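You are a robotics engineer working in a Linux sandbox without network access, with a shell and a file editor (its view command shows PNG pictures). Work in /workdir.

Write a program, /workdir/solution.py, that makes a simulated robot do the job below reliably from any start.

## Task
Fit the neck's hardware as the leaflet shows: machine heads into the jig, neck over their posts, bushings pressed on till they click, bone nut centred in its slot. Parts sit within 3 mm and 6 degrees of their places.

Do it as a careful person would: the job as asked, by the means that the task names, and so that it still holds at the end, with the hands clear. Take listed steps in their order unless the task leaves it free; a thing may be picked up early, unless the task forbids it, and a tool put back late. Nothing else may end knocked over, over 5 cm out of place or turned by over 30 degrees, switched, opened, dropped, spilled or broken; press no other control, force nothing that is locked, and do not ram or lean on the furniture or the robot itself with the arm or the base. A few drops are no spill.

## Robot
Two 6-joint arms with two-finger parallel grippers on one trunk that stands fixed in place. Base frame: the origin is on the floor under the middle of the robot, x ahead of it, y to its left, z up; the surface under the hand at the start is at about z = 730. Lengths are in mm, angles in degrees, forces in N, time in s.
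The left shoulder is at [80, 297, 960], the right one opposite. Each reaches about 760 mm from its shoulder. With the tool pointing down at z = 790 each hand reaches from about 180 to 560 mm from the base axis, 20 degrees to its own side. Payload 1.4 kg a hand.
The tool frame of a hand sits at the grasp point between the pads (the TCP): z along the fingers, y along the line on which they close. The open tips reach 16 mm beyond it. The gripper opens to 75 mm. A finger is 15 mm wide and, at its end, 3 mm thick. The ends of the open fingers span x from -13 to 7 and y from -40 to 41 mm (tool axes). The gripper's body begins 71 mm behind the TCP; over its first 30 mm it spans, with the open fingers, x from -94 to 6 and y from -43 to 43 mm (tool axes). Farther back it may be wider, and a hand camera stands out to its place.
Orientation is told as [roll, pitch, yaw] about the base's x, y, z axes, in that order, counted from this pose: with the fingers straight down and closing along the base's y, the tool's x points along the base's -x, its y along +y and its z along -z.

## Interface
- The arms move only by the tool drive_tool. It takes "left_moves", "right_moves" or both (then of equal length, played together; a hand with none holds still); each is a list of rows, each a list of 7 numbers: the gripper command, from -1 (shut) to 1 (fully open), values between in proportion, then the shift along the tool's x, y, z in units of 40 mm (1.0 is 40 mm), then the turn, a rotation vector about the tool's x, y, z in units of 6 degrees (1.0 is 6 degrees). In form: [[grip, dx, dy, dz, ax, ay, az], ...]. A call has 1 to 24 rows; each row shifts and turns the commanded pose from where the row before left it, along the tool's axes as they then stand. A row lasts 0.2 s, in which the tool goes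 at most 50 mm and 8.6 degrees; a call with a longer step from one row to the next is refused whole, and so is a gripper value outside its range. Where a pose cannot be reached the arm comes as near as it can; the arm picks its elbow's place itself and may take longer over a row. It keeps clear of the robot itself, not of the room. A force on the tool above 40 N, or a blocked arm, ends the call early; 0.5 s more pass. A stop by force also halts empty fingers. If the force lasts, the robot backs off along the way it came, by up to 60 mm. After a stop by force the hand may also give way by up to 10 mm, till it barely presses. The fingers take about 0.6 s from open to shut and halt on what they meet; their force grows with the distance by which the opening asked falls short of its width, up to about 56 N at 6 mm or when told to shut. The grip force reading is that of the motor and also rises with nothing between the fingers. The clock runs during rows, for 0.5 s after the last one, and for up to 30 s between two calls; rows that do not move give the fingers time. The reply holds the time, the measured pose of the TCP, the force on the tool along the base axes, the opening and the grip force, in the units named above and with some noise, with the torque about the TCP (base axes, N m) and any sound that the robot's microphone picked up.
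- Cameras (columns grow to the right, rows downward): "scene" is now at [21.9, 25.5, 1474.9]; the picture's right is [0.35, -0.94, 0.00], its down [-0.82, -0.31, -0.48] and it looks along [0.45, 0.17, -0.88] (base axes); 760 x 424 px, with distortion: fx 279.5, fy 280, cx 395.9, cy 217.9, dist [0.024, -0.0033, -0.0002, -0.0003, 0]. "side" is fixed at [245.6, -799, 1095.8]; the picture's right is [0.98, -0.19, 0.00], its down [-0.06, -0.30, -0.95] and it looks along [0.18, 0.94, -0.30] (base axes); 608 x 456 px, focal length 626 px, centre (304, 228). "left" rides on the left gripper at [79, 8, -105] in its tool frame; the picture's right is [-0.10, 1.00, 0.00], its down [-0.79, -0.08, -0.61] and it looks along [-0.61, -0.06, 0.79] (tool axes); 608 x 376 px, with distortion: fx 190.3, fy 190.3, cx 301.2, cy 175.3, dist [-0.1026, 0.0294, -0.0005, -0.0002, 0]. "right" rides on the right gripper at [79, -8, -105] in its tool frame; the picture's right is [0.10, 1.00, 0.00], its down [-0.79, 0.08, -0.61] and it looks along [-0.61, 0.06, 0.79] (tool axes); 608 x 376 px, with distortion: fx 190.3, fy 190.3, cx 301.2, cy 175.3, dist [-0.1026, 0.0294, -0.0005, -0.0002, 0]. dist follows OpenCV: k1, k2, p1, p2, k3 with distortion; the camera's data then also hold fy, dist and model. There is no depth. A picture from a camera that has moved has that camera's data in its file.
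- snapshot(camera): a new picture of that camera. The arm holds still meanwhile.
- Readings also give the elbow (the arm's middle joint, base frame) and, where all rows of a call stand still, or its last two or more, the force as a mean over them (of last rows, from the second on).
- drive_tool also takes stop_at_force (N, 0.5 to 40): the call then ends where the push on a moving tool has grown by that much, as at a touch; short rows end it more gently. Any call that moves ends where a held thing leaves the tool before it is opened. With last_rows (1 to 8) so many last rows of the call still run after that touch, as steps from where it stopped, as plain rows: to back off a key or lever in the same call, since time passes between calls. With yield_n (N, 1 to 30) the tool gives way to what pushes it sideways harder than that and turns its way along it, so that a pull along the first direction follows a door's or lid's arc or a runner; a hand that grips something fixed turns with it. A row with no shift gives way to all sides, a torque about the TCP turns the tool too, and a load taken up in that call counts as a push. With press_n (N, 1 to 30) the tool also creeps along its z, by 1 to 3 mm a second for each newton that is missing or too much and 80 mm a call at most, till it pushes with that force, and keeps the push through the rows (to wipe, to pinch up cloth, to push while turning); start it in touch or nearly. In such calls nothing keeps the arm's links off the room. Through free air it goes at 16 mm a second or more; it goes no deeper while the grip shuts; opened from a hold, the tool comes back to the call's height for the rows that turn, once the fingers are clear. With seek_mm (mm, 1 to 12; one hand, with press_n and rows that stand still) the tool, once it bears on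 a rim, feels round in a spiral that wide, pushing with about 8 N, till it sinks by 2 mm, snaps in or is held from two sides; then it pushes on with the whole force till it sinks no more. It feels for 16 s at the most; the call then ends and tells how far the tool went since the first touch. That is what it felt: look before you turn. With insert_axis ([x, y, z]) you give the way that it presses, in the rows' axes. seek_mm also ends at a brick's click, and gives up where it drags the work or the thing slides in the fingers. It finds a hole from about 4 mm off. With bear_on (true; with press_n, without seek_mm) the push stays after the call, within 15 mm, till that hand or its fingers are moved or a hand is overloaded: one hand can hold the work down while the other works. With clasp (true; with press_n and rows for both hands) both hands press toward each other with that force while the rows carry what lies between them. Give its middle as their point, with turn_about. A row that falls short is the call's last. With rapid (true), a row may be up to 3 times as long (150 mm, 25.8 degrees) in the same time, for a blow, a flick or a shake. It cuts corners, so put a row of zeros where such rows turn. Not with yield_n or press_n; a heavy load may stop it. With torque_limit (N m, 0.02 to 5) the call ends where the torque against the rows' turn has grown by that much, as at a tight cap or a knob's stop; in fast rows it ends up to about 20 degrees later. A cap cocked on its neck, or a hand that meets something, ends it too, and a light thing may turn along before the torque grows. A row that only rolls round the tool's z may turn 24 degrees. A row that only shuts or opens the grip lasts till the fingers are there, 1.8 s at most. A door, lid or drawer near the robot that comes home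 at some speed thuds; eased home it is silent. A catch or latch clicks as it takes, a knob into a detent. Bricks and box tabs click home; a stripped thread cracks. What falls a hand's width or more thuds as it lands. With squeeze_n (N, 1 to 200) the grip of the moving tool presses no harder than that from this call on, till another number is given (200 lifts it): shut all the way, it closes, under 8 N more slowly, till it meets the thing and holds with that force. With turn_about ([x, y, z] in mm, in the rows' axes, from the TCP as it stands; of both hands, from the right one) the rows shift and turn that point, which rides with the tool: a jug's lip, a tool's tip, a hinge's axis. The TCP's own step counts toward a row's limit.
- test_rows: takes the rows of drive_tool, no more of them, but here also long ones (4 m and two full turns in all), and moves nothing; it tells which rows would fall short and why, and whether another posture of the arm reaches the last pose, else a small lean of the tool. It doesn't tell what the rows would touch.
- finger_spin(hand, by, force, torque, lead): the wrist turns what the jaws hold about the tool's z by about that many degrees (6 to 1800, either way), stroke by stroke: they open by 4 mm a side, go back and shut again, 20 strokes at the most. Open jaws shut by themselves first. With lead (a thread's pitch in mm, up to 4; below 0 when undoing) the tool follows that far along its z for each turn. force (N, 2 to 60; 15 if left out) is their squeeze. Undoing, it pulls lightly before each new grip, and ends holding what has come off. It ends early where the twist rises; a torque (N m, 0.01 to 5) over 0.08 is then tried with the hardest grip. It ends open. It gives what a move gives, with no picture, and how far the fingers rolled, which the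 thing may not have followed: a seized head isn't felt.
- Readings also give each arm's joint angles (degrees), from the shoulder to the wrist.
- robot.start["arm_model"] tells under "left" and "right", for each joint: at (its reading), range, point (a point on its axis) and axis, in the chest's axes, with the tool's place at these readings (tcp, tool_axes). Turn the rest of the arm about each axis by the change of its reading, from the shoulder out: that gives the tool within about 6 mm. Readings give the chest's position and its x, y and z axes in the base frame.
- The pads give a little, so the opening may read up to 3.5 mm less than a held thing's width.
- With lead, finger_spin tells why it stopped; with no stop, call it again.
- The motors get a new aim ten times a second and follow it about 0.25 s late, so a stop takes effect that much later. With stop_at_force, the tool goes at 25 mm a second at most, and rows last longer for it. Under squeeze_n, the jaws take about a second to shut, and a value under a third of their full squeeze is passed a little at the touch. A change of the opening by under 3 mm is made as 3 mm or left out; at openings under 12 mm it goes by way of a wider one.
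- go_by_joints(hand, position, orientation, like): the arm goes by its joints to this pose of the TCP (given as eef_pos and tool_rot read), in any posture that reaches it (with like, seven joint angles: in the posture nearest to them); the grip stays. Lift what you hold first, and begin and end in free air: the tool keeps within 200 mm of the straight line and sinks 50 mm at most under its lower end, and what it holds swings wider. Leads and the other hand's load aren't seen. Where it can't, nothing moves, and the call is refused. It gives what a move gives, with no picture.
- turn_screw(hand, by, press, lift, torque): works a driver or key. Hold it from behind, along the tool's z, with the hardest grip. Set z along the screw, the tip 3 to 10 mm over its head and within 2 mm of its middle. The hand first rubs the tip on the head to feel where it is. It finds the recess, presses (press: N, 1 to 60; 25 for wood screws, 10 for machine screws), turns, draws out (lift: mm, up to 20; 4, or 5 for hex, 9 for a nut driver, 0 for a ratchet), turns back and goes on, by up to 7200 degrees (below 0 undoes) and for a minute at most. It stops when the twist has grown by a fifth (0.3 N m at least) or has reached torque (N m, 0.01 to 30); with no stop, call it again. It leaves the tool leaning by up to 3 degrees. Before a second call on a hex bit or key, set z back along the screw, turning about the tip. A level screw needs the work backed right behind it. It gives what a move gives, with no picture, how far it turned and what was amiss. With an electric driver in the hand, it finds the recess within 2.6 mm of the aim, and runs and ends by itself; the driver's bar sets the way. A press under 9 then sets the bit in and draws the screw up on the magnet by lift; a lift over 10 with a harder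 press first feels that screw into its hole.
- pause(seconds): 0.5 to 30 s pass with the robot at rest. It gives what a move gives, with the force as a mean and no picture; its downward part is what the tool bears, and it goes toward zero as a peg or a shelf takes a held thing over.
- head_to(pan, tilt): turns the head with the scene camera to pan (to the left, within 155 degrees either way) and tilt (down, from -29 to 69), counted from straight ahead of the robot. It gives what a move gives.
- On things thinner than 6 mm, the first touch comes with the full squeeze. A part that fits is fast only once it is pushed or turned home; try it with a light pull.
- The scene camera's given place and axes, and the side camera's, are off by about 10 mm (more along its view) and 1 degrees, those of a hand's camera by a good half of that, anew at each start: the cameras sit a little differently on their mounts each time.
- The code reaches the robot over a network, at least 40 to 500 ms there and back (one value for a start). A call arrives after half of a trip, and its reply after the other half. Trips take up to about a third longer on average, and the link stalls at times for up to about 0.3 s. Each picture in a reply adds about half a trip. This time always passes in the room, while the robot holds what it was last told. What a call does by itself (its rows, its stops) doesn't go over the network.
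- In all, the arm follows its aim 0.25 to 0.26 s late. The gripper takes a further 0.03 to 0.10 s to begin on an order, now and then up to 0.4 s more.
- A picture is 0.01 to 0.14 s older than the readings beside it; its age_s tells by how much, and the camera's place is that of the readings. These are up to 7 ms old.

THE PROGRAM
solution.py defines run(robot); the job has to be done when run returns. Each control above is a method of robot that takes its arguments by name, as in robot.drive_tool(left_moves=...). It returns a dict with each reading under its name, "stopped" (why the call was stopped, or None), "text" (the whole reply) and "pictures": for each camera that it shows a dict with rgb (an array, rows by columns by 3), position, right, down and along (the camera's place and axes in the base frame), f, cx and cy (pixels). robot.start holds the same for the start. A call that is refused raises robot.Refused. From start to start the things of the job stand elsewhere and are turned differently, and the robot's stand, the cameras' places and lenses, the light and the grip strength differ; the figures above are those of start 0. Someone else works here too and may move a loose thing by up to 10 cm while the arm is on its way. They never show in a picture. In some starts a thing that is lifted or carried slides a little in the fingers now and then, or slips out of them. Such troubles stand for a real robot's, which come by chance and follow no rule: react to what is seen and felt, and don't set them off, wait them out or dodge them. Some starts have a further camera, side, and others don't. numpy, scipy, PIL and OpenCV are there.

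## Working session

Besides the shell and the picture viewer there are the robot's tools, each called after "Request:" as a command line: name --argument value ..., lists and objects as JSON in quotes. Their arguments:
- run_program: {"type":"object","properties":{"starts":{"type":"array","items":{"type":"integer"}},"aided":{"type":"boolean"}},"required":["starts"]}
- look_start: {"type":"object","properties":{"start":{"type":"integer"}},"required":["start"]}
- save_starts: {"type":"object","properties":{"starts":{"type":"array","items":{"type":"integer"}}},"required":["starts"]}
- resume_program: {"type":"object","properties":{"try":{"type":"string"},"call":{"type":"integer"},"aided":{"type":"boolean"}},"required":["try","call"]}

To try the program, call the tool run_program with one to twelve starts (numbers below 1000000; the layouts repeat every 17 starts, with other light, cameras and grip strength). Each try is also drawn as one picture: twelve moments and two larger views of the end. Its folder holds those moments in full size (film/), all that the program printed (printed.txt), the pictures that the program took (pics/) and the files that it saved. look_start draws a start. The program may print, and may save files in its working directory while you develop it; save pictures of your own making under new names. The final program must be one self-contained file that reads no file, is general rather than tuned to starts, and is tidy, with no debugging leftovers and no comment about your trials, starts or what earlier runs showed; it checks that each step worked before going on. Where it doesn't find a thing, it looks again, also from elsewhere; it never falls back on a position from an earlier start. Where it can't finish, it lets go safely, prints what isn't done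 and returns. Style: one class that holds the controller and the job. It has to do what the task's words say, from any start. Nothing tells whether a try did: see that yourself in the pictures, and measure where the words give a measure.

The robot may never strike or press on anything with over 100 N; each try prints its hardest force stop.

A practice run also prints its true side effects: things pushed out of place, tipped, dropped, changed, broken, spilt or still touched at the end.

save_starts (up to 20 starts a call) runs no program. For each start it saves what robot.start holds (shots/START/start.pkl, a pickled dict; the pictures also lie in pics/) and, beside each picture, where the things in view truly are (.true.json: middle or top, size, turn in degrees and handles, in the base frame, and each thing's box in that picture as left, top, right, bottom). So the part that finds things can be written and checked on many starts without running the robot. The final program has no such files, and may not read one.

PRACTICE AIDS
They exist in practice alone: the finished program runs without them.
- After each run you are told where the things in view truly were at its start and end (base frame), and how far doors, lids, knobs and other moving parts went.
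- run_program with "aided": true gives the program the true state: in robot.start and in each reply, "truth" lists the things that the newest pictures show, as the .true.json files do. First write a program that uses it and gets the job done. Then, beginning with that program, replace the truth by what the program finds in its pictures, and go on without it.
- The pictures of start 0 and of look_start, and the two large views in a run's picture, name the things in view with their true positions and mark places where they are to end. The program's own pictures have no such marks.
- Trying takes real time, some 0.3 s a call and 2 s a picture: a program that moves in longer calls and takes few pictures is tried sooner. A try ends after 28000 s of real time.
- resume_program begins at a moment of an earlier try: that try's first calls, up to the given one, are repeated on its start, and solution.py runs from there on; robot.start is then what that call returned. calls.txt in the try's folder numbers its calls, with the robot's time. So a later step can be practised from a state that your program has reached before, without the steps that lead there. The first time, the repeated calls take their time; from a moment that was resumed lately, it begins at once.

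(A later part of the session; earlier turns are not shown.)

```bash
cd /workdir; cat src/a_geom.py src/b_shapes.py src/c_kinds.py
```

```text
"""Fits the hardware of a guitar neck: machine heads, neck, bushings and nut.

Every thing is a set of convex solids whose edges are matched to the pictures. One Kalman filter
holds the places of all things together with the errors of the arms and cameras. The arms are
commanded joint by joint, with their friction and softness allowed for.
Lengths are in mm and forces in N; poses are 4 x 4 matrices, or arrays of them.
"""
from types import SimpleNamespace

import cv2
import numpy as np
from scipy.spatial import ConvexHull
from scipy.spatial.transform import Rotation

DEG = np.pi / 180
ALONG, UP = np.eye(3)[1:]
SKEW = np.cross(np.eye(3)[:, None], np.eye(3)).transpose(0, 2, 1)


# ------------------------------------------------------------------ rigid motions

def turn(vector):
    """Rotation matrix of a rotation vector."""
    angle = np.linalg.norm(vector, axis=-1)[..., None, None] + 1e-12
    k = np.einsum("...i,ijk->...jk", vector, SKEW) / angle
    return np.eye(3) + np.sin(angle) * k + (1 - np.cos(angle)) * k @ k


def about(axis, degrees):
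    return turn(np.multiply.outer(np.multiply(degrees, DEG), axis))


def pose(at=(0, 0, 0), axes=np.eye(3)):
    out = np.zeros(np.broadcast_shapes(np.shape(at)[:-1], axes.shape[:-2]) + (4, 4))
    out[..., :3, :3], out[..., :3, 3], out[..., 3, 3] = axes, at, 1
    return out


def flat(x=0.0, y=0.0, z=0.0, yaw=0.0):
    """An upright pose; yaw in degrees."""
    return pose((x, y, z), about(UP, yaw))


def invert(t):
    return np.linalg.inv(t)


def carry(t, points):
    shift = t[..., :3, 3] if np.ndim(points) == 1 else t[..., None, :3, 3]
    return np.asarray(points, float) @ t[..., :3, :3].swapaxes(-1, -2) + shift


def twist(six):
    """Pose of a shift followed by a rotation vector."""
    return pose(six[..., :3], turn(six[..., 3:]))


def untwist(t):
    vector = Rotation.from_matrix(t[..., :3, :3].reshape(-1, 3, 3)).as_rotvec()
    return np.concatenate([t[..., :3, 3], vector.reshape(t.shape[:-2] + (3,))], -1)


def gap(goal, now):
    """Shift and rotation vector from one pose to another, along their common parent's axes."""
    return untwist(pose(goal[..., :3, 3] - now[..., :3, 3],
                        goal[..., :3, :3] @ now[..., :3, :3].swapaxes(-1, -2)))


def adjoint(t):
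    """Turns a small twist of a frame into the same motion told in the frame's parent."""
    out = np.kron(np.eye(2), t[:3, :3])
    out[:3, 3:] = np.tensordot(t[:3, 3], SKEW, 1) @ t[:3, :3]
    return out


def yaw_of(t):
    return np.arctan2(t[..., 1, 0], t[..., 0, 0]) / DEG


def lean_of(t):
    return np.arccos(np.clip(t[..., 2, 2], -1, 1)) / DEG


def wrap(degrees):
    return (degrees + 180) % 360 - 180


def spread(shift, angle):
    """Six standard deviations from mm and degrees, each one number or three."""
    return np.r_[np.ones(3) * shift, np.ones(3) * angle * DEG]


def attitude(yaw, tilt):
    """Tool axes with a level closing line: fingers tilted away from the camera, then turned."""
    return about(UP, yaw) @ about(-ALONG, tilt) @ np.diag([-1.0, 1.0, -1.0])


def holding(point, pad, axes):
    """Tool poses with these axes that bring the point `pad` of the tool to a point."""
    return pose(point - axes @ pad, axes)


# ------------------------------------------------------------------ shapes of the things

COLOURS = {
    "unknown": (np.nan,) * 3, "table": (225, 190, 140), "felt": (75, 125, 95),
    "ply": (230, 190, 125), "ply side": (105, 80, 45), "steel": (180, 185, 190),
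    "black": (50, 50, 55), "cork": (215, 155, 95), "cork side": (125, 85, 50),
    "maple": (230, 190, 105), "maple side": (125, 95, 40), "rosewood": (110, 80, 68),
    "rosewood side": (55, 35, 22), "hole": (55, 40, 22), "bone": (235, 235, 228),
    "bone side": (150, 155, 140), "ivory": (240, 235, 205), "chrome": (225, 225, 220), "mirror": (105, 125, 100),
    "brass": (170, 135, 50), "brass top": (170, 135, 50)}
MATERIALS = list(COLOURS)
PALETTE = np.array(list(COLOURS.values()), float)
GLEAM = np.zeros((len(MATERIALS), 2, 3))   # two ways in which a shiny material's colour varies
GLEAM[-2:] = [(2.55, 2.0, 0.75), (0, 0, 0)], [(1.0, 0.8, 0.3), (0.6, 0.8, 1.0)]

BOARD_HALF = (165.0, 370.0)
TABLE_HEIGHT, BOARD_THICKNESS, STAND_HEIGHT, NECK_BLOCKS = 730.0, 9.0, 8.0, 14.0
POST_ROW, POST_PITCH, POST_HEIGHT = 21.0, 37.0, 37.0
POCKET_FLOOR, POCKET_RIM = 15.0, 21.0
HOUSING_HEIGHT = 11.0
STOCK_THICKNESS, SHANK_LENGTH = 14.0, 6.0
NUT_SLOT, NUT_HEIGHT = (0.0, 91.7, 19.0), 9.5

# The outline of a finger: tool z, outer y, back edge x, inner y (y counted from the pad).
FINGER = np.array([
    (15, 2.79, -7.2, 0.20), (12, 3.46, -9.9, 0.19), (8, 4.23, -13.5, 0.20), (3, 5.13, -18.0, 0.20),
    (-3, 6.14, -23.0, 0.48), (-10, 7.41, -28.8, 0.81), (-18, 10.36, -35.1, 1.43),
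    (-27, 14.23, -42.0, 2.04), (-36, 17.97, -48.8, 2.59), (-44, 21.32, -54.8, 3.07)])
FINGER_FRONT, FINGER_TIP = 5.85, 16.0


def box(x0, x1, y0, y1, corner=0.0):
    (x0, x1), (y0, y1), c = sorted((x0, x1)), sorted((y0, y1)), corner
    if not c:
        return [(x0, y0), (x1, y0), (x1, y1), (x0, y1)]
    return [(x0 + c, y0), (x1 - c, y0), (x1, y0 + c), (x1, y1 - c),
            (x1 - c, y1), (x0 + c, y1), (x0, y1 - c), (x0, y0 + c)]


def disc(x, y, radius, sides=14):
    angle = np.arange(sides) * 2 * np.pi / sides
    radius *= 2 / (1 + np.cos(np.pi / sides))
    return np.c_[x + radius * np.cos(angle), y + radius * np.sin(angle)]


def prism(outline, low, high, top, side=None, edges="top bottom upright", step=3.0):
    """A convex solid over an anticlockwise outline, with points along the named edges."""
    outline = np.array(outline, float)
    count = len(outline)
    lower, upper = (np.c_[outline, np.full(count, z)] for z in (low, high))
    sides = np.cross(np.roll(lower, -1, 0) - lower, UP)
    normals = np.vstack([UP, -UP, sides / np.linalg.norm(sides, axis=1, keepdims=True)])
    ends = {"top": (upper, np.roll(upper, -1, 0)), "bottom": (lower, np.roll(lower, -1, 0)),
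            "upright": (lower, upper)}
    samples = []
    for name in edges.split():
        for a, b in zip(*ends[name]):
            length = np.linalg.norm(b - a)
            n = max(1, round(length / step))
            samples += [np.r_[a + (b - a) * (i + 0.5) / n, (b - a) / n] for i in range(n)]
    return (np.c_[normals, (normals * np.vstack([upper[0], lower[0], lower])).sum(1)],
            [top] + [side or top] * (count + 1), samples, np.vstack([lower, upper]))


def hull(points, material):
    planes = np.unique(ConvexHull(points).equations.round(5), axis=0) * [1, 1, 1, -1]
    return planes, [material] * len(planes), [], np.array(points, float)


def shape(solids):
    """Joins solids: their planes, the planes' materials, edge points and edge pieces."""
    samples = np.array([s for solid in solids for s in solid[2]]).reshape(-1, 6)
    return SimpleNamespace(
        planes=np.vstack([solid[0] for solid in solids]),
        materials=np.array([MATERIALS.index(m) for solid in solids for m in solid[1]]),
        first=np.cumsum([0] + [len(solid[0]) for solid in solids[:-1]]),
        corners=np.vstack([solid[3] for solid in solids]),
        skin=np.vstack([(solid[3] + np.roll(solid[3], k, 0)) / 2 for solid in solids for k in (0, 1)]),
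        points=samples[:, :3], pieces=samples[:, 3:])


def board_shape():
    x, y = BOARD_HALF
    return shape([prism(box(-x - 20, 3000, -3000, 3000), -30, -BOARD_THICKNESS, "table", edges=""),
                  prism(box(-x, x, -y, y), -BOARD_THICKNESS, 0, "felt", "ply side", "top", 8)])


def jig_shape():
    """Origin under the middle of the pockets, y toward the heel."""
    solids = [prism(box(-48, 48, -75, 75, 3), 0, 12, "ply", "ply side", "top bottom", 5),
              prism(box(-36, 36, 70, 572), 0, 12, "ply", "ply side", "top bottom", 8),
              prism(box(-39, 39, -56, 56), 12, POCKET_FLOOR, "steel", edges="top", step=4),
              prism(box(-29, 29, 493.5, 553.5), 12, 26, "cork", "cork side", step=4)]
    near, far, half, wall = 11.55, 34.35, 10.4, 3.7
    walls = [(near - wall, near, -half, half), (near - wall, far + wall, -half - wall, -half),
             (near - wall, far + wall, half, half + wall), (far, far + wall, -1, half),
             (far, far + wall, -half, -9)]
    for side in (-1, 1):
        solids.append(prism(box(side * 29.5, side * 35.5, 507, 546), 12, 37.5, "black", step=4))
        solids += [prism(box(side * x0, side * x1, y + y0, y + y1), POCKET_FLOOR, POCKET_RIM, "black",
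                         step=4) for y in (-POST_PITCH, 0, POST_PITCH) for x0, x1, y0, y1 in walls]
    return shape(solids)


def neck_shape():
    """Origin under the middle of the holes, y toward the heel."""
    stock = [(4, -78), (35, -62), (37, 58), (24, 72), (-24, 72), (-37, 58), (-35, -52), (-30, -68.5)]
    rims = "top bottom"
    solids = [
        prism(stock, 0, STOCK_THICKNESS, "maple", "maple side", rims, 4),
        prism([(-24, 72), (24, 72), (21.5, 86), (-21.5, 86)], 0, STOCK_THICKNESS, "maple",
              "maple side", rims, 4),
        prism([(-21.5, 85.3), (21.5, 85.3), (28, 558.4), (-28, 558.4)], 8, 19, "maple side", edges=""),
        prism([(-21.55, 94.55), (21.55, 94.55), (28.05, 558.4), (-28.05, 558.4)], 19, 25, "rosewood",
              "rosewood side", "top", 8),
        prism(box(-21.6, 21.6, 85.2, 88.7), 19, 24.7, "rosewood", "rosewood side", rims, 4)]
    solids += [prism(disc(x, y, 5.0), STOCK_THICKNESS - 1, STOCK_THICKNESS + 0.02, "hole", edges="top")
               for x in (-POST_ROW, POST_ROW) for y in (-POST_PITCH, 0, POST_PITCH)]
    frets = 94.7 + 648.5 * (1 - 2 ** (-np.arange(23) / 12))
    solids += [prism(disc(0, frets[n - 1:n + 1].mean(), 3.2, 8), 24, 25.03, "bone", edges="top")
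               for n in (3, 5, 7, 9, 15, 17, 19, 21)]
    return shape(solids)


def head_shape(shaft):
    """Origin under the post, x toward the key, whose shaft runs at y = shaft."""
    return shape([
        prism(box(-8.2, 12.1, -9.2, 9.2), 0, 9.8, "chrome", "mirror", "top", 2.5),
        prism(disc(0, 0, 4.5, 8), 9.8, 15, "unknown", edges=""),
        prism(disc(0, 0, 2.85, 10), 15, POST_HEIGHT - 3, "mirror", edges="upright"),
        prism(disc(0, 0, 2.15, 8), POST_HEIGHT - 1.6, POST_HEIGHT - 0.1, "chrome", edges="top", step=2),
        prism(box(13, 27.5, shaft - 1.45, shaft + 1.45), 7.3, 8.3, "chrome", edges="top", step=2.5),
        prism(box(27.2, 40.8, shaft - 9.35, shaft + 9.35, 1.9), 7.4, 8.1, "ivory", edges="top bottom", step=2.5)])


def bushing_shape():
    """Origin in the middle of the shank's end."""
    return shape([prism(disc(0, 0, 4.7), 0, SHANK_LENGTH, "brass", edges="bottom upright", step=2),
                  prism(disc(0, 0, 7.03, 18), SHANK_LENGTH, 9.65, "brass top", "brass", "top bottom"),
                  prism(disc(0, 0, 2.82, 12), -0.02, 9.67, "hole", edges="top bottom")])


def fallen_head_shape(side, shaft):
    """A head on its side: the post toward -x, the key to this side of y, and its shaft at this height."""
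    return shape([
        prism(box(-9.3, -0.3, -8.2 * side, 12.1 * side), 0, 18.4, "chrome", "mirror", "top", 2.5),
        prism(box(-POST_HEIGHT, -15, -2, 2), 10.5, 10.7, "chrome", edges="top", step=2.5),
        prism(box(-7.5, -4.9, 15 * side, 27.2 * side), shaft + 0.8, shaft + 1, "chrome", edges="top", step=2.5),
        prism(box(-8.7, -3.7, 27.5 * side, 40.5 * side), shaft - 4, shaft + 9.3, "chrome", "mirror", "top", 2.5)])


def fallen_bushing_shape(lean):
    """A bushing that leans by so many degrees toward -x, with the origin under its middle."""
    form, place = bushing_shape(), pose(axes=about(-ALONG, lean)) @ flat(z=-SHANK_LENGTH)
    place = flat(z=-carry(place, form.corners)[:, 2].min()) @ place
    form.corners, form.skin, form.points = (carry(place, points) for points in (form.corners, form.skin, form.points))
    form.pieces = form.pieces @ place[:3, :3].T
    form.planes = (form.planes * [1, 1, 1, -1]) @ invert(place) * [1, 1, 1, -1]
    return form


def nut_shape(side, edges):
    """Origin in the middle of the underside, x along its length."""
    return shape([prism(box(-21.5, 21.5, -2.5, 2.5), 0, NUT_HEIGHT, "chrome", side, edges, 2.5)])


def stand_shape(name):
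    """What a part is laid out on, in that part's frame."""
    outlines = {"bushing": [disc(0, 0, 4.5)], "nut": [box(-13, 13, -8, 8)],
                "neck": [box(-30, 30, -30, 30), box(-30, 30, 495, 555)]}[name]
    return shape([prism(outline, -NECK_BLOCKS, 0, "cork") for outline in outlines])


def gripper_shape(opening, grow=0.0, with_camera=False):
    """Fingers and body in the tool frame, the fingers grown by a margin."""
    outline = np.vstack([(FINGER_TIP, 2.6, -6.5, 0.2), FINGER, (-58, 28, -100, 3)])
    solids = [prism(box(-100, 8, -48, 48), -100, -58, "unknown", edges="")]
    if with_camera:
        solids.append(prism(box(8, 106, -24, 24), -150, -102, "unknown", edges=""))
    for side in (-1, 1):
        for part in (outline[[0, 4, 6]], outline[[6, 10]], outline[10:]):
            points = [(x, side * (opening / 2 + y), z + grow) for z, outer, back, inner in part
                      for x in (FINGER_FRONT + grow, back - grow) for y in (inner - grow, outer + grow)]
            solids.append(hull(points, "unknown"))
    return shape(solids)


def cast(scene, origin, rays):
    """How far along each ray the (shape, pose) pairs are first hit, and on which material."""
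    depth, material = np.full(len(rays), np.inf), np.zeros(len(rays), int)
    for form, place in scene:
        start, way = carry(invert(place), origin), rays @ place[:3, :3]
        way[np.abs(way) < 1e-9] = 1e-9
        ends = (np.array([form.corners.min(0), form.corners.max(0)])[:, None] - start) / way
        near = np.flatnonzero(ends.min(0).max(1) < np.minimum(ends.max(0).min(1), depth))
        if not len(near):
            continue
        slope = (way[near] @ form.planes[:, :3].T).astype("f4")
        slope[np.abs(slope) < 1e-7] = 1e-7
        reach = (form.planes[:, 3] - form.planes[:, :3] @ start).astype("f4") / slope
        inward = np.where(slope < 0, reach, -np.inf)
        enter = np.maximum.reduceat(inward, form.first, 1)
        leave = np.minimum.reduceat(np.where(slope > 0, reach, np.inf), form.first, 1)
        first = np.where((enter < leave) & (enter > 0), enter, np.inf).min(1)
        hit = first < depth[near]
        depth[near[hit]] = first[hit]
        material[near[hit]] = form.materials[np.abs(inward[hit] - first[hit, None]).argmin(1)]
    return depth, material


def distance(form, points):
    """Lower bound of each point's distance from a shape; below zero inside."""
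    outside = points.astype("f4") @ form.planes[:, :3].T.astype("f4") - form.planes[:, 3].astype("f4")
    return np.maximum.reduceat(outside, form.first, -1).min(-1)


def grid_of(x, y):
    return np.stack(np.broadcast_arrays(x, y[:, None], 0.0), -1)


def heights(scene, points):
    """Height and material of a scene's top, over or under each point."""
    eye = UP * 20000
    depth, material = cast(scene, eye, (points.reshape(-1, 3) * [1, 1, 0] - eye) / eye[2])
    return (eye[2] - depth).reshape(points.shape[:-1]), material.reshape(points.shape[:-1])


# ------------------------------------------------------------------ how each kind of part is handled

YAWS, TILTS = np.arange(24) * 15.0, np.arange(-10, 41, 5.0)
LEVEL_GRIPS = attitude(YAWS[:, None], TILTS)
FINGER_CORNER = np.array([FINGER_FRONT, 0, FINGER_TIP])


def kind(name, forms, hold, pad, axes=LEVEL_GRIPS, awkward=((TILTS - 12) / 14) ** 2, yaws=YAWS,
         turns=(0,), weight=0.0, recheck=1.5, overrun=4.0, tip=0.0, **more):
    """hold, pad: the points of the part and of the tool that meet in a grip. axes, awkward: the grips'
    attitudes by yaw and tilt, and their cost. yaws: of grips that hold. turns: that change nothing.
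    opening, width: of the fingers before and in a grip. give: how it can shift and turn between them.
    entry: the height over its seat at which it must be in line to within `aim`; home: the height under
    which it is in; overrun: how far beyond its seat it is sent. level: of its showing top.
    likeness, share: how well its colours and edges must match. tip: the turn that rights a fallen part."""
    sort = SimpleNamespace(name=name, forms=forms, hold=np.array(hold, float), pad=np.array(pad, float), tip=tip,
                           grips=holding(np.array(hold, float), pad, axes), turns=np.isin(YAWS, turns),
                           awkward=np.where(np.isin(YAWS, yaws)[:, None], awkward, np.inf),
                           weight=weight, recheck=recheck, overrun=overrun, **more)
    for form in forms:
        form.kind = sort
    return sort


def fallen(sort, forms, hold, pad, tip, headings=(0,), **more):
    """A kind of part as it lies after a fall, its top toward -x. Its tipping grips are tilted far to one side."""
    yaws, tilts = np.array([(heading + 90 - 90 * way, 5 + way * tilt)
                            for heading in headings for way in (1, -1) for tilt in (tip - 40, tip / 2)]).T
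    shared = {key: getattr(sort, key) for key in ("opening", "width", "give", "depth", "tint", "likeness", "share")}
    return kind(sort.name, forms, hold, pad, turns=(), tip=tip, yaw_range=360, **{**shared, **more},
                tipping=holding(np.array(hold, float), pad, attitude(yaws, tilts)))


TREBLE, BASS = head_shape(5.0), head_shape(-5.0)
HEAD = kind("machine head", [TREBLE, BASS], (0, 0, 28), (0, 0, 8), recheck=4.0, opening=32, width=(3, 8),
            give=np.array([0.6, 0.1, 1, 0.1, 1, 0.7]), entry=6.0, aim=0.5, home=1.5, depth=2.5,
            tint=PALE, likeness=0.5, share=0.8, level=10.0, yaw_range=360)
BUSHING = kind("bushing", [bushing_shape()], (0, 0, 8.3), (1.5, 0, 11.5), turns=YAWS, opening=28, width=(11.5, 15),
               give=np.array([0.4, 0.2, 1, 0.5, 1, 0.7]), entry=18.0, aim=0.4, home=9.0, depth=2.0,
               tint=YELLOW, likeness=0.65, share=0.6, level=10.0, yaw_range=1)
NUT = kind("nut", [nut_shape("mirror", "top")], (0, 0, 6), FINGER_CORNER, yaws=(0, 180), opening=22, width=(2.5, 6),
           give=np.array([1, 0.1, 1, 0.1, 1, 0.1]), entry=5.0, aim=0.35, home=3.8, overrun=0.5, depth=1.3,
           tint=PALE, likeness=0.6, share=0.8, level=NUT_HEIGHT, yaw_range=180)
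NUT_IN_SLOT, NUT_PLAY = nut_shape("bone side", "top bottom upright"), 1.5
NECK_LEANS, NECK_TILTS = (grid.ravel() for grid in np.meshgrid(np.arange(0, 26, 5.0), (0, 8, 16)))
NECK = kind("neck", [neck_shape()], (0, 246, 16), (0, 0, 2), yaws=(270,), weight=5.0, opening=75,
            axes=about(-ALONG, NECK_LEANS) @ attitude(YAWS[:, None], NECK_TILTS),
            awkward=(NECK_LEANS / 14) ** 2 + (NECK_TILTS / 20) ** 2,
            width=(40, 52), give=np.array([1, 0.3, 1, 0.5, 1, 0.7]), entry=26.0, aim=0.6, home=4.0, depth=3.0)
HEAD_ON_SIDE = fallen(HEAD, [fallen_head_shape(side, shaft) for side in (-1, 1) for shaft in (7.5, 14)],
                      (-27, 0, 10), (0, 0, 12), 60, yaws=(0, 180), level=15.0)
BUSHING_ON_SIDE = fallen(BUSHING, [fallen_bushing_shape(67)], (-1.5, 0, 7), (0, 0, 13.5), 60,
                         yaws=(0, 90, 180, 270), width=(7.5, 15), level=8.0)
BUSHING_ON_TOP = fallen(BUSHING, [fallen_bushing_shape(180)], (0, 0, 9), (0, 0, 14), 75, YAWS, width=(7.5, 15))
BUSHING_ANYHOW = fallen(BUSHING, [shape([prism(disc(0, 0, 5), 0, 11, "unknown")])], (0, 0, 6.5), (3, 0, 13.5), 60,
                        width=(7.5, 15))

HEAD_SEATS = [(form, flat(side * POST_ROW, y, POCKET_FLOOR, 90 - 90 * side))
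              for form, side in ((TREBLE, -1), (BASS, 1)) for y in (POST_PITCH, 0, -POST_PITCH)]
NECK_SEAT = flat(z=POCKET_FLOOR + HOUSING_HEIGHT)
BUSHING_SEAT = flat(z=HOUSING_HEIGHT + STOCK_THICKNESS - SHANK_LENGTH)
NUT_SEAT = flat(*NUT_SLOT)
SEATED = {HEAD.name: spread((0.7, 0.7, 0.15), (0.3, 0.3, 2)), NECK.name: spread((0.8, 0.8, 0.3), (0.05, 0.3, 0.2)),
          BUSHING.name: spread((0.2, 0.2, 2), (1, 1, 0)), NUT.name: spread((1, 0.2, 0.1), (0.5, 0.2, 0.5))}
LEANING = spread((3, 3, 2), 5)
LEANS = np.vstack([about(UP, YAWS[::4]) @ ALONG * 12, about(UP, YAWS[::2]) @ ALONG * 24]) * DEG
ASIDES = np.array([(0, 0), (-1, 0), (-4, 0), (3, 0), (0, 3), (0, -3), (-7, 0), (6, 0)])   # along, across the pads
JIG_GRIPS = holding(np.array([-25, POST_PITCH, POCKET_FLOOR + 1]), FINGER_CORNER, attitude(0, np.arange(20, 41, 5.0)))
EASY_REACH, MOST_PULL = 575.0, 41.0
RELAY_COST, TRIES = 2.0, 12
PRESS_OPENING, FIRST_PRESS, HARDEST_PRESS = 9.0, 25.0, 34.0


def cheapest(costs, count=60):
    """Indices of the lowest finite costs, in order."""
    order = np.argsort(costs, axis=None)[:count]
    return zip(*np.unravel_index(order[np.isfinite(costs.ravel()[order])], costs.shape))
```

```bash
cd /workdir; cat src/f_find.py src/g_plan.py
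```

```text
    # ---- finding things

    def find_lost(self):
        """Finds every thing whose place is not known: at first all of them, later what has moved."""
        if not (self.neck.found and self.jig.found):
            self.overview()
        small = [part for part in self.parts if part is not self.neck]
        if self.jig_rest is None:
            self.search(small)
            self.neck_rest, self.jig_rest = self.neck.local, self.jig.local
            self.stands = [(stand_shape(part.name), part.local) for part in self.parts if part.kind is not HEAD]
        while self.taken_spots:   # a part from near by has strayed there
            spot = self.taken_spots.pop()[1]
            for part in small:
                if part.found and part.seat is None and np.linalg.norm((part.local - spot)[:2, 3]) < 160:
                    view = self.look_down_at(part.local[:3, 3])
                    part.found = view is None or self.track(view, part)
        for part in small:
            if not part.found:
                sort, last = part.kind, self.between(self.board, part)[0][:3, 3]
                self.search([part], last)
                if part.name == BUSHING.name:
                    self.see_how_it_lies(part)
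                part.faint = part.kind is sort and np.linalg.norm(part.local[:3, 3] - last) < 3   # it never moved

    def overview(self):
        """Finds the board, the neck and the jig with the head's camera."""
        for hand in self.hands:
            self.park(hand)
        sought = [thing for thing in (self.board, self.neck, self.jig) if not thing.found]
        for direction in (None, (15, 58), (-15, 58), (0, 45), (40, 50), (-40, 50)):
            if direction:
                self.take(self.robot.head_to(pan=direction[0], tilt=direction[1]))
            view = self.view(self.head_camera)
            self.suppose(self.head_camera, None, camera_pose(view.lens), spread((10, 10, 15), 1.0))
            if self.find_big_things(view):
                return
            for thing in sought:
                thing.found = False
        raise RuntimeError("the board, the jig or the neck is not to be seen")

    def find_big_things(self, view):
        first = not self.board.found
        if first:
            level = flat(450, 0, TABLE_HEIGHT + BOARD_THICKNESS)
            felt = felt_in(view, invert(self.place(view.camera)) @ level)
            if felt is None:
                return False
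            self.suppose(self.board, None, level @ felt, spread((5, 5, 3), (0.05, 0.05, 0.5)))
            self.board.found = True
        else:
            self.track(view, self.board)
        for thing, height, top in ((self.neck, NECK_BLOCKS, 19), (self.jig, 0, 12)):
            if not (thing.found or self.find_long_thing(view, thing, height, top, first)):
                return False
        self.track(view, self.neck, self.jig)
        if first:
            for thing in (self.neck, self.jig):
                self.attach(thing, None)
            self.doubt(self.board, LYING * [10, 10, 0, 0, 0, 1.5])
            for thing in (self.neck, self.jig):
                self.attach(thing, self.board)
            self.track(view, self.board)
        return (self.match(view, [self.board, self.jig, self.neck]).share > (0.75, 0.75, 0.55)).all()

    def find_long_thing(self, view, thing, height, top, as_laid_out):
        """Tries the likeliest few places on the board for the neck or the jig, and takes the one that fits best."""
        def tried(place):
            self.suppose(thing, self.board, flat(z=height) @ place, np.zeros(6))
            self.doubt(thing, spread((4, 6, 0.3), (0.03, 0.03, 1)), flat(y=250))
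            if thing is self.neck and not as_laid_out:   # it may have come off its blocks
                self.doubt(thing, spread((0, 0, 8), (2, 3, 0)), flat(y=250))
            result = self.match(view, [thing])
            return result.share[0] * result.length[0] ** 0.4

        frame = self.between(view.camera, self.board)[0] @ flat(z=height + top)
        yaws = np.add.outer((0, 180), np.arange(-30, 31, 1.5)).ravel()
        taken = [other.local for other in (self.neck, self.jig) if other.found and as_laid_out]
        places, axis = [], np.outer((0, 250, 500), ALONG)
        for _, _, place in sightings(view, frame, (340, 500), 4.0, yaws, RED, [stamp(thing.form, 4.0, 12)]):
            points = carry(place, axis)
            if (len(places) < (1 if as_laid_out else 10) and (np.abs(points[:, :2]) < np.add(BOARD_HALF, 30)).all()
                    and all(np.abs(points - carry(other, axis)).max() > 30 for other in places)
                    and all(abs(carry(invert(other), points[1])[0]) > 50 for other in taken)):
                places.append(place)
        if places:
            tried(max(places, key=tried))
            thing.found = True
        return thing.found

    def look_down_at(self, point, hands=None, distance=120.0, tilt=-5.0):
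        """Brings a camera over a point of the board, with the hand as near to this tilt as the arms allow."""
        poses = holding(carry(self.place(self.board), point), (0, 0, distance), LEVEL_GRIPS)
        hand, goal = self.easiest(hands or self.hands, poses, ((TILTS - tilt) / 20) ** 2)
        if hand is None:
            return None
        self.make_way(hand)
        hand.grip = 1.0
        self.travel(hand, goal)
        return self.look(hand)

    def search(self, parts, near=None):
        """Looks over the board from one place after another till these parts are all found."""
        stations = [(-30, y, 0) for y in (-320, -190, -60, 70)]
        stations += [(x, y, 0) for x in (-110, 70) for y in (-390, -260, -130, 0, 130, 260)]
        if near is not None:
            stations = [(*near[:2], 0)] + sorted(stations, key=lambda at: np.linalg.norm(at - near))
        for station in stations:
            view = None if all(part.found for part in parts) else self.look_down_at(station)
            if view is not None:
                for sort in (HEAD, BUSHING, NUT) + (() if near is None else (HEAD_ON_SIDE,)):
                    self.find_parts(view, sort, parts, station, near is None)
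                if near is not None and parts[0].name == BUSHING.name and not parts[0].found:
                    self.find_brass(view, parts[0], station, 110)
        for part in parts:
            if not part.found:
                raise RuntimeError("a %s is not to be found" % part.name)

    def find_parts(self, view, sort, parts, station, as_laid_out):
        """Finds as many of these parts as show as one kind in a picture round a point of the board."""
        parts, tried, dismissed = [part for part in parts if part.name == sort.name and not part.found], [], []
        if not parts:
            return
        level = flat(*station[:2], sort.level + STAND_HEIGHT * (as_laid_out and sort is not HEAD))
        stamps = [stamp(form, 1.5, 6) for form in sort.forms]
        eye = self.between(self.board, view.camera)[0]
        yaws = np.arange(0, sort.yaw_range, 7.5) - 90 * (sort is NUT)
        for score, number, seen in sightings(view, invert(eye) @ level, (150, 150), 1.5, yaws, sort.tint, stamps):
            if not parts or len(tried) > 7 or score < sort.likeness:
                break
            points = carry(level @ seen, sort.forms[number].points)
            middle = points.mean(0)
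            if (sum(np.linalg.norm(middle - at) < 12 for at in tried) > 1
                    or any(np.linalg.norm(middle - at) < 8 for at in dismissed)):
                continue
            others = [thing for thing in self.things[1:] if as_laid_out or thing.name not in ("jig", "neck")]
            hidden = cast(self.scene(view.camera)[-2:], np.zeros(3), carry(invert(eye), points))[0] < 1
            known = np.isfinite(cast(self.on_board(others), eye[:3, 3], points - eye[:3, 3])[0])
            if hidden.mean() > 0.05 or known.mean() > 0.25:
                dismissed.append(middle)
                continue
            tried.append(middle)
            parts[0].kind, parts[0].form = sort, sort.forms[number]
            guesses = self.guesses(parts[0], level @ seen, eye[:3, 3], as_laid_out)
            if self.choose(view, parts[0], guesses, sort.share):
                parts = parts[1:]

    def on_board(self, things):
        """Things as shapes with their poses in the board's frame."""
        return [(thing.form, self.between(self.board, thing)[0]) for thing in things]

    def obstacles(self, ignored):
        return self.stands + self.on_board(thing for thing in self.things if thing is not ignored)

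    def ground_under(self, part, place):
        """Points of a part's underside at a pose on the board, and the height of what lies under each."""
        points = carry(place, part.form.skin[part.form.skin[:, 2] < 7.5])
        return points, np.maximum(heights(self.obstacles(part), points)[0], -BOARD_THICKNESS)

    def guesses(self, part, seen, eye, as_laid_out):
        """The ways in which a part may lie whose top shows at a pose: (shape, pose, sigma)."""
        sort, ray = part.kind, seen[:3, 3] - eye
        upright = seen @ flat(z=-sort.level)
        if as_laid_out and sort is not HEAD:
            return [(sort.forms[0], upright, spread((2.5, 2.5, 0.1), (0.5, 0.5, 4 * (sort is NUT))))]
        points, ground = self.ground_under(part, upright)
        leans, sigma = [np.zeros(3)], spread((2.5, 2.5, 0.2), (0.2, 0.2, 5 * (sort is not BUSHING)))
        if sort is HEAD and np.ptp(ground) > 2:
            axis = np.cross((ground - ground.mean()) @ points, UP)
            leans, sigma = np.outer((0, 10, 20), axis / (np.linalg.norm(axis) + 1e-9) * DEG), LEANING
        found = []
        for lean in leans:
            place = pose(upright[:3, 3], turn(lean) @ upright[:3, :3])
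            points, ground = self.ground_under(part, place)
            rise = (ground - points[:, 2]).max()
            found += [(form, pose(ray * rise / ray[2]) @ place, sigma) for form in sort.forms]
        return found

    def choose(self, view, part, guesses, least_share, favour_first=1.0):
        """Takes the guess that fits a picture best as a part's place, if it fits well enough."""
        def tried(form, place, sigma):
            part.kind, part.form = form.kind, form
            self.suppose(part, self.board, place, np.zeros(6))
            self.doubt(part, sigma, pose(form.points.mean(0)))
            return self.match(view, [part])

        results = [tried(*guess) for guess in guesses]
        scores = [result.share[0] * result.length[0] ** 0.4 * (result.share[0] > least_share) for result in results]
        scores[0] *= favour_first
        best = int(np.argmax(scores))
        part.found = scores[best] > 0 and results[best].length[0] > 20
        if part.found:
            self.learn(*tried(*guesses[best]).lesson)
            part.found = not (part is self.nut and self.like_a_fret(part))
        return part.found

    def find_lean(self, hand, head):
        """Tries leans to all sides for a head on uneven ground, whose post shows well only from near."""
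        if head.parent is self.board and np.ptp(self.ground_under(head, head.local)[1]) > 2:
            places = head.local @ flat(8, 0, 9) @ pose(axes=turn(LEANS)) @ flat(-8, 0, -9)
            guesses = [(head.form, head.local, spread(1, 1))] + [(head.form, place, LEANING) for place in places]
            if not self.choose(self.look(hand), head, guesses, 0.5, favour_first=1.17):
                raise RuntimeError("a leaning machine head is not where it was")

    def find_brass(self, view, bushing, point, reach):
        """Takes a brass spot near a point of the felt, if it is no known thing, for a bushing that lies anyhow."""
        eye, level = self.between(self.board, view.camera)[0], flat(*point[:2], 6)
        for spot in brass_spots(view, invert(eye) @ level, reach):
            ray = carry(level, spot) - eye[:3, 3]
            if cast(self.scene(view.camera), np.zeros(3), ray[None] @ eye[:3, :3])[0][0] > 1:
                ground = np.clip(heights(self.on_board([self.board]), eye[:3, 3] + ray)[0], -BOARD_THICKNESS, 0)
                place = pose(eye[:3, 3] + ray * (1 + ground / ray[2]) - 6 * UP)
                bushing.kind, bushing.form, bushing.found = BUSHING_ANYHOW, BUSHING_ANYHOW.forms[0], True
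                self.suppose(bushing, self.board, place, spread(0.5, 0.1))
                break
        return bushing.found

    def lies_on_its_side(self, view, bushing, point):
        """Tells by its outline whether a bushing lies on its side near a point of the felt, and takes its place."""
        middle = flat(*point[:2], 5)
        shapes = [(sort.forms[0], flat(z=-5, yaw=yaw))
                  for sort, yaws in ((BUSHING, [0]), (BUSHING_ON_TOP, [0]), (BUSHING_ON_SIDE, YAWS)) for yaw in yaws]
        misfits, shifts = outline_fits(view, self.between(view.camera, self.board)[0] @ middle, shapes)
        best = int(np.argmin(misfits))
        bushing.found = misfits[best] < min(0.08, 0.75 * min(misfits[:2]))
        if bushing.found:
            bushing.kind, bushing.form = BUSHING_ON_SIDE, shapes[best][0]
            self.suppose(bushing, self.board, middle @ shifts[best] @ shapes[best][1], spread((1, 1, 0.2), (1, 1, 5)))
        return bushing.found

    def see_how_it_lies(self, bushing):
        """Tells from near whether a strayed bushing stands, is upside down, or lies on its side or against a thing."""
        point = bushing.local[:3, 3]
        guesses = [(sort.forms[0], flat(*point), spread((2, 2, 0.2), (0.2, 0.2, 0)))
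                   for sort in (BUSHING, BUSHING_ON_TOP)]
        view = self.look_down_at(point, distance=85.0, tilt=-10.0 if bushing.kind.tip else 10.0)
        if view is None or self.choose(view, bushing, guesses, 0.75):
            return
        around = point + about(UP, YAWS) @ ALONG * 14
        in_the_open = np.ptp(heights(self.obstacles(bushing), around)[0]) < 1
        if in_the_open and (self.lies_on_its_side(view, bushing, point) or self.choose(view, bushing, guesses, 0.5)):
            return
        if not self.find_brass(view, bushing, point, 15):
            raise RuntimeError("a bushing is not to be made out")

    def is_bare(self, view, part, spot):
        """Tells whether the felt shows round a spot for a part, wherever no known thing hides it."""
        cell, board = 1.5, self.between(view.camera, self.board)[0]
        points = carry(spot, part.form.points.mean(0)) * (1 - UP) + grid_of(*[np.arange(-48, 48, cell)] * 2)
        rays = carry(board, points)
        scene = self.scene(view.camera) + [(form, board @ place) for form, place in self.stands]
        material = cast(scene, np.zeros(3), rays.reshape(-1, 3))[1].reshape(rays.shape[:2])
        felt = (material == MATERIALS.index("felt")) & in_picture(view.lens, rays)
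        felt = cv2.erode(felt.astype("u1"), np.ones((7, 7))) > 0
        green = greenness(view.image) / (view.image.sum(2) + 20)
        green = cv2.remap(green, project(view.lens, rays).astype("f4"), None, cv2.INTER_LINEAR)
        near = felt & (distance(part.form, carry(invert(spot), points + 5 * UP)) < 12)
        return not near.any() or (green[near] < 0.3 * np.median(green[felt])).sum() * cell ** 2 < 60

    def like_a_fret(self, part):
        seen = self.between(self.neck, part)[0]
        return abs(seen[0, 3]) < 30 and seen[1, 3] > 105 and abs(seen[0, 0]) > 0.97

    # ---- planning

    def effort(self, hand, poses):
        """How hard each pose is for an arm; infinite out of its reach."""
        cost = np.full(poses.shape[:-2], np.inf)
        near = np.linalg.norm((poses[..., :3, 3] - hand.pivots[0])[..., :2], axis=-1) < 680
        if near.any():
            q, miss = self.solve(hand, poses[near])
            q = q / DEG
            cost[near] = np.where(miss < 0.5, (np.maximum(65 - q[:, 2], 0) / 13) ** 2 + ((q[:, 4] - 90) / 40) ** 2
                                  + (q[:, 5] / 75) ** 2 + ((q[:, 1] - 30) / 50) ** 2, np.inf)
        return cost

    def in_reach(self, hand, *goals):
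        """Asks the robot whether a hand can go to these poses, each of them from above."""
        aim, rows = hand.aim, []
        for stop in (flat(z=height) @ goal for goal in goals for height in (60, 0, 60)):
            stop = self.nominal_tool(hand, self.solve(hand, stop)[0])[0]
            rows.append([hand.grip] + (untwist(invert(aim) @ stop) / spread(40, 6)).tolist())
            aim = stop
        try:
            return "robot's body" not in self.robot.test_rows(**{hand.name + "_moves": rows})["text"]
        except self.robot.Refused:
            return True

    def easiest(self, hands, poses, awkward):
        """The hand and the one of these poses that go best together, or twice None."""
        for index in cheapest(np.array([self.effort(hand, poses) for hand in hands]) + awkward):
            if self.in_reach(hands[index[0]], poses[index[1:]]):
                return hands[index[0]], poses[index[1:]]
        return None, None

    def clashes(self, part, poses):
        """For each tool pose at a part, whether the hand would meet another thing, open or as it closes."""
        gripper, hit = gripper_shape(part.opening, with_camera=True), np.zeros(len(poses), bool)
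        corners = np.vstack([gripper.corners, gripper_shape(part.kind.width[1]).corners])
        for thing in self.things:
            seen = invert(poses) @ self.place(thing)
            if thing is part or thing is part.parent is self.neck or not len(poses):
                continue
            points = thing.form.points[np.linalg.norm(carry(seen[0], thing.form.points), axis=1) < 170]
            if len(points) and thing is not self.board:
                hit |= (distance(gripper, carry(seen, points[::1 + len(points) // 250])) < 2.5).any(-1)
            if len(points) or thing is self.board:
                hit |= (distance(thing.form, carry(invert(seen), corners)) < 0.5).any(-1)
        return hit

    def free_spots(self, part, keep_clear, tipped=np.eye(4)):
        """Places on the felt to put a part down at, each with the yaws at which it fits there."""
        cell, half = 3.0, np.array(BOARD_HALF) + 45
        x, y = (np.arange(-size, size, cell) for size in half)
        bare = np.abs(heights(self.obstacles(part) + self.taken_spots + keep_clear, grid_of(x, y))[0]) < 1
        room = cv2.distanceTransform(bare.astype("u1"), cv2.DIST_L2, 5) * cell
        footprints = carry(flat(yaw=YAWS) @ tipped, part.form.corners)[..., :2]
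        for row in np.arange(-330, 331, 45.0):
            spots = grid_of(np.arange(-150, 151, 10.0), np.array([row]))[0]
            cells = ((spots[:, None, None, :2] + footprints + half) / cell + 0.5).astype(int)
            fits = room[cells[..., 1], cells[..., 0]].min(-1) > 14
            best = np.argmax(fits.sum(1) - np.abs(carry(self.place(self.board), spots)[:, 0] - 380) / 15)
            if fits[best].any():
                yield flat(*spots[best]), fits[best]

    def plan(self, part, base, seat, keep_clear=None):
        """The next carry of a part on its way to a seat on a base: hand, grip, and base and pose to end at.

        With shapes to keep clear, or if it does not stand level, it goes to a free place on the felt."""
        sort, hands = part.kind, self.hands[:1] if part is self.neck else self.hands

        def efforts(frame):
            """By the part's turn at this pose, hand, grip's yaw and grip's tilt."""
            plain = np.array([self.effort(hand, frame @ sort.grips) for hand in hands])
            return np.array([np.roll(plain, -k, 1) for k in range(len(YAWS))])

        start = efforts(self.place(part))[0] / 2 + sort.awkward / 3
        able = np.isfinite(start).any(0)
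        able[able] = ~self.clashes(part, self.place(part) @ sort.grips[able])
        start[:, ~able] = np.inf
        final = efforts(self.place(base) @ seat) + sort.awkward
        final[~sort.turns] = np.inf
        aside = keep_clear or part is not self.neck and lean_of(self.between(self.board, part)[0]) > 4
        targets, costs = [(base, seat)], [start + final + (np.inf if aside else 0)]
        if costs[0].min() > RELAY_COST + 1 and part is not self.neck:
            for spot, fits in self.free_spots(part, keep_clear or []):
                there = efforts(self.place(self.board) @ spot) / 2 + sort.awkward / 3
                onward = np.where(fits, np.minimum((there + final.min(0)).min((1, 2, 3)), 50), np.inf)
                targets.append((self.board, spot))
                costs.append(start + there + onward[:, None, None, None] + RELAY_COST)
        for target, k, h, *g in cheapest(np.array(costs)):
            frame, local = targets[target][0], targets[target][1] @ flat(yaw=YAWS[k])
            grip = sort.grips[tuple(g)]
            begin, end = self.place(part) @ grip, self.place(frame) @ local @ grip
            if not (target and self.clashes(part, end[None])[0]) and self.in_reach(hands[h], begin, end):
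                return hands[h], grip, frame, local
        part.opening = min(sort.opening, sort.width[1] + 5)   # it may be hemmed in
        raise RuntimeError("no way to carry a %s" % part.name)
```

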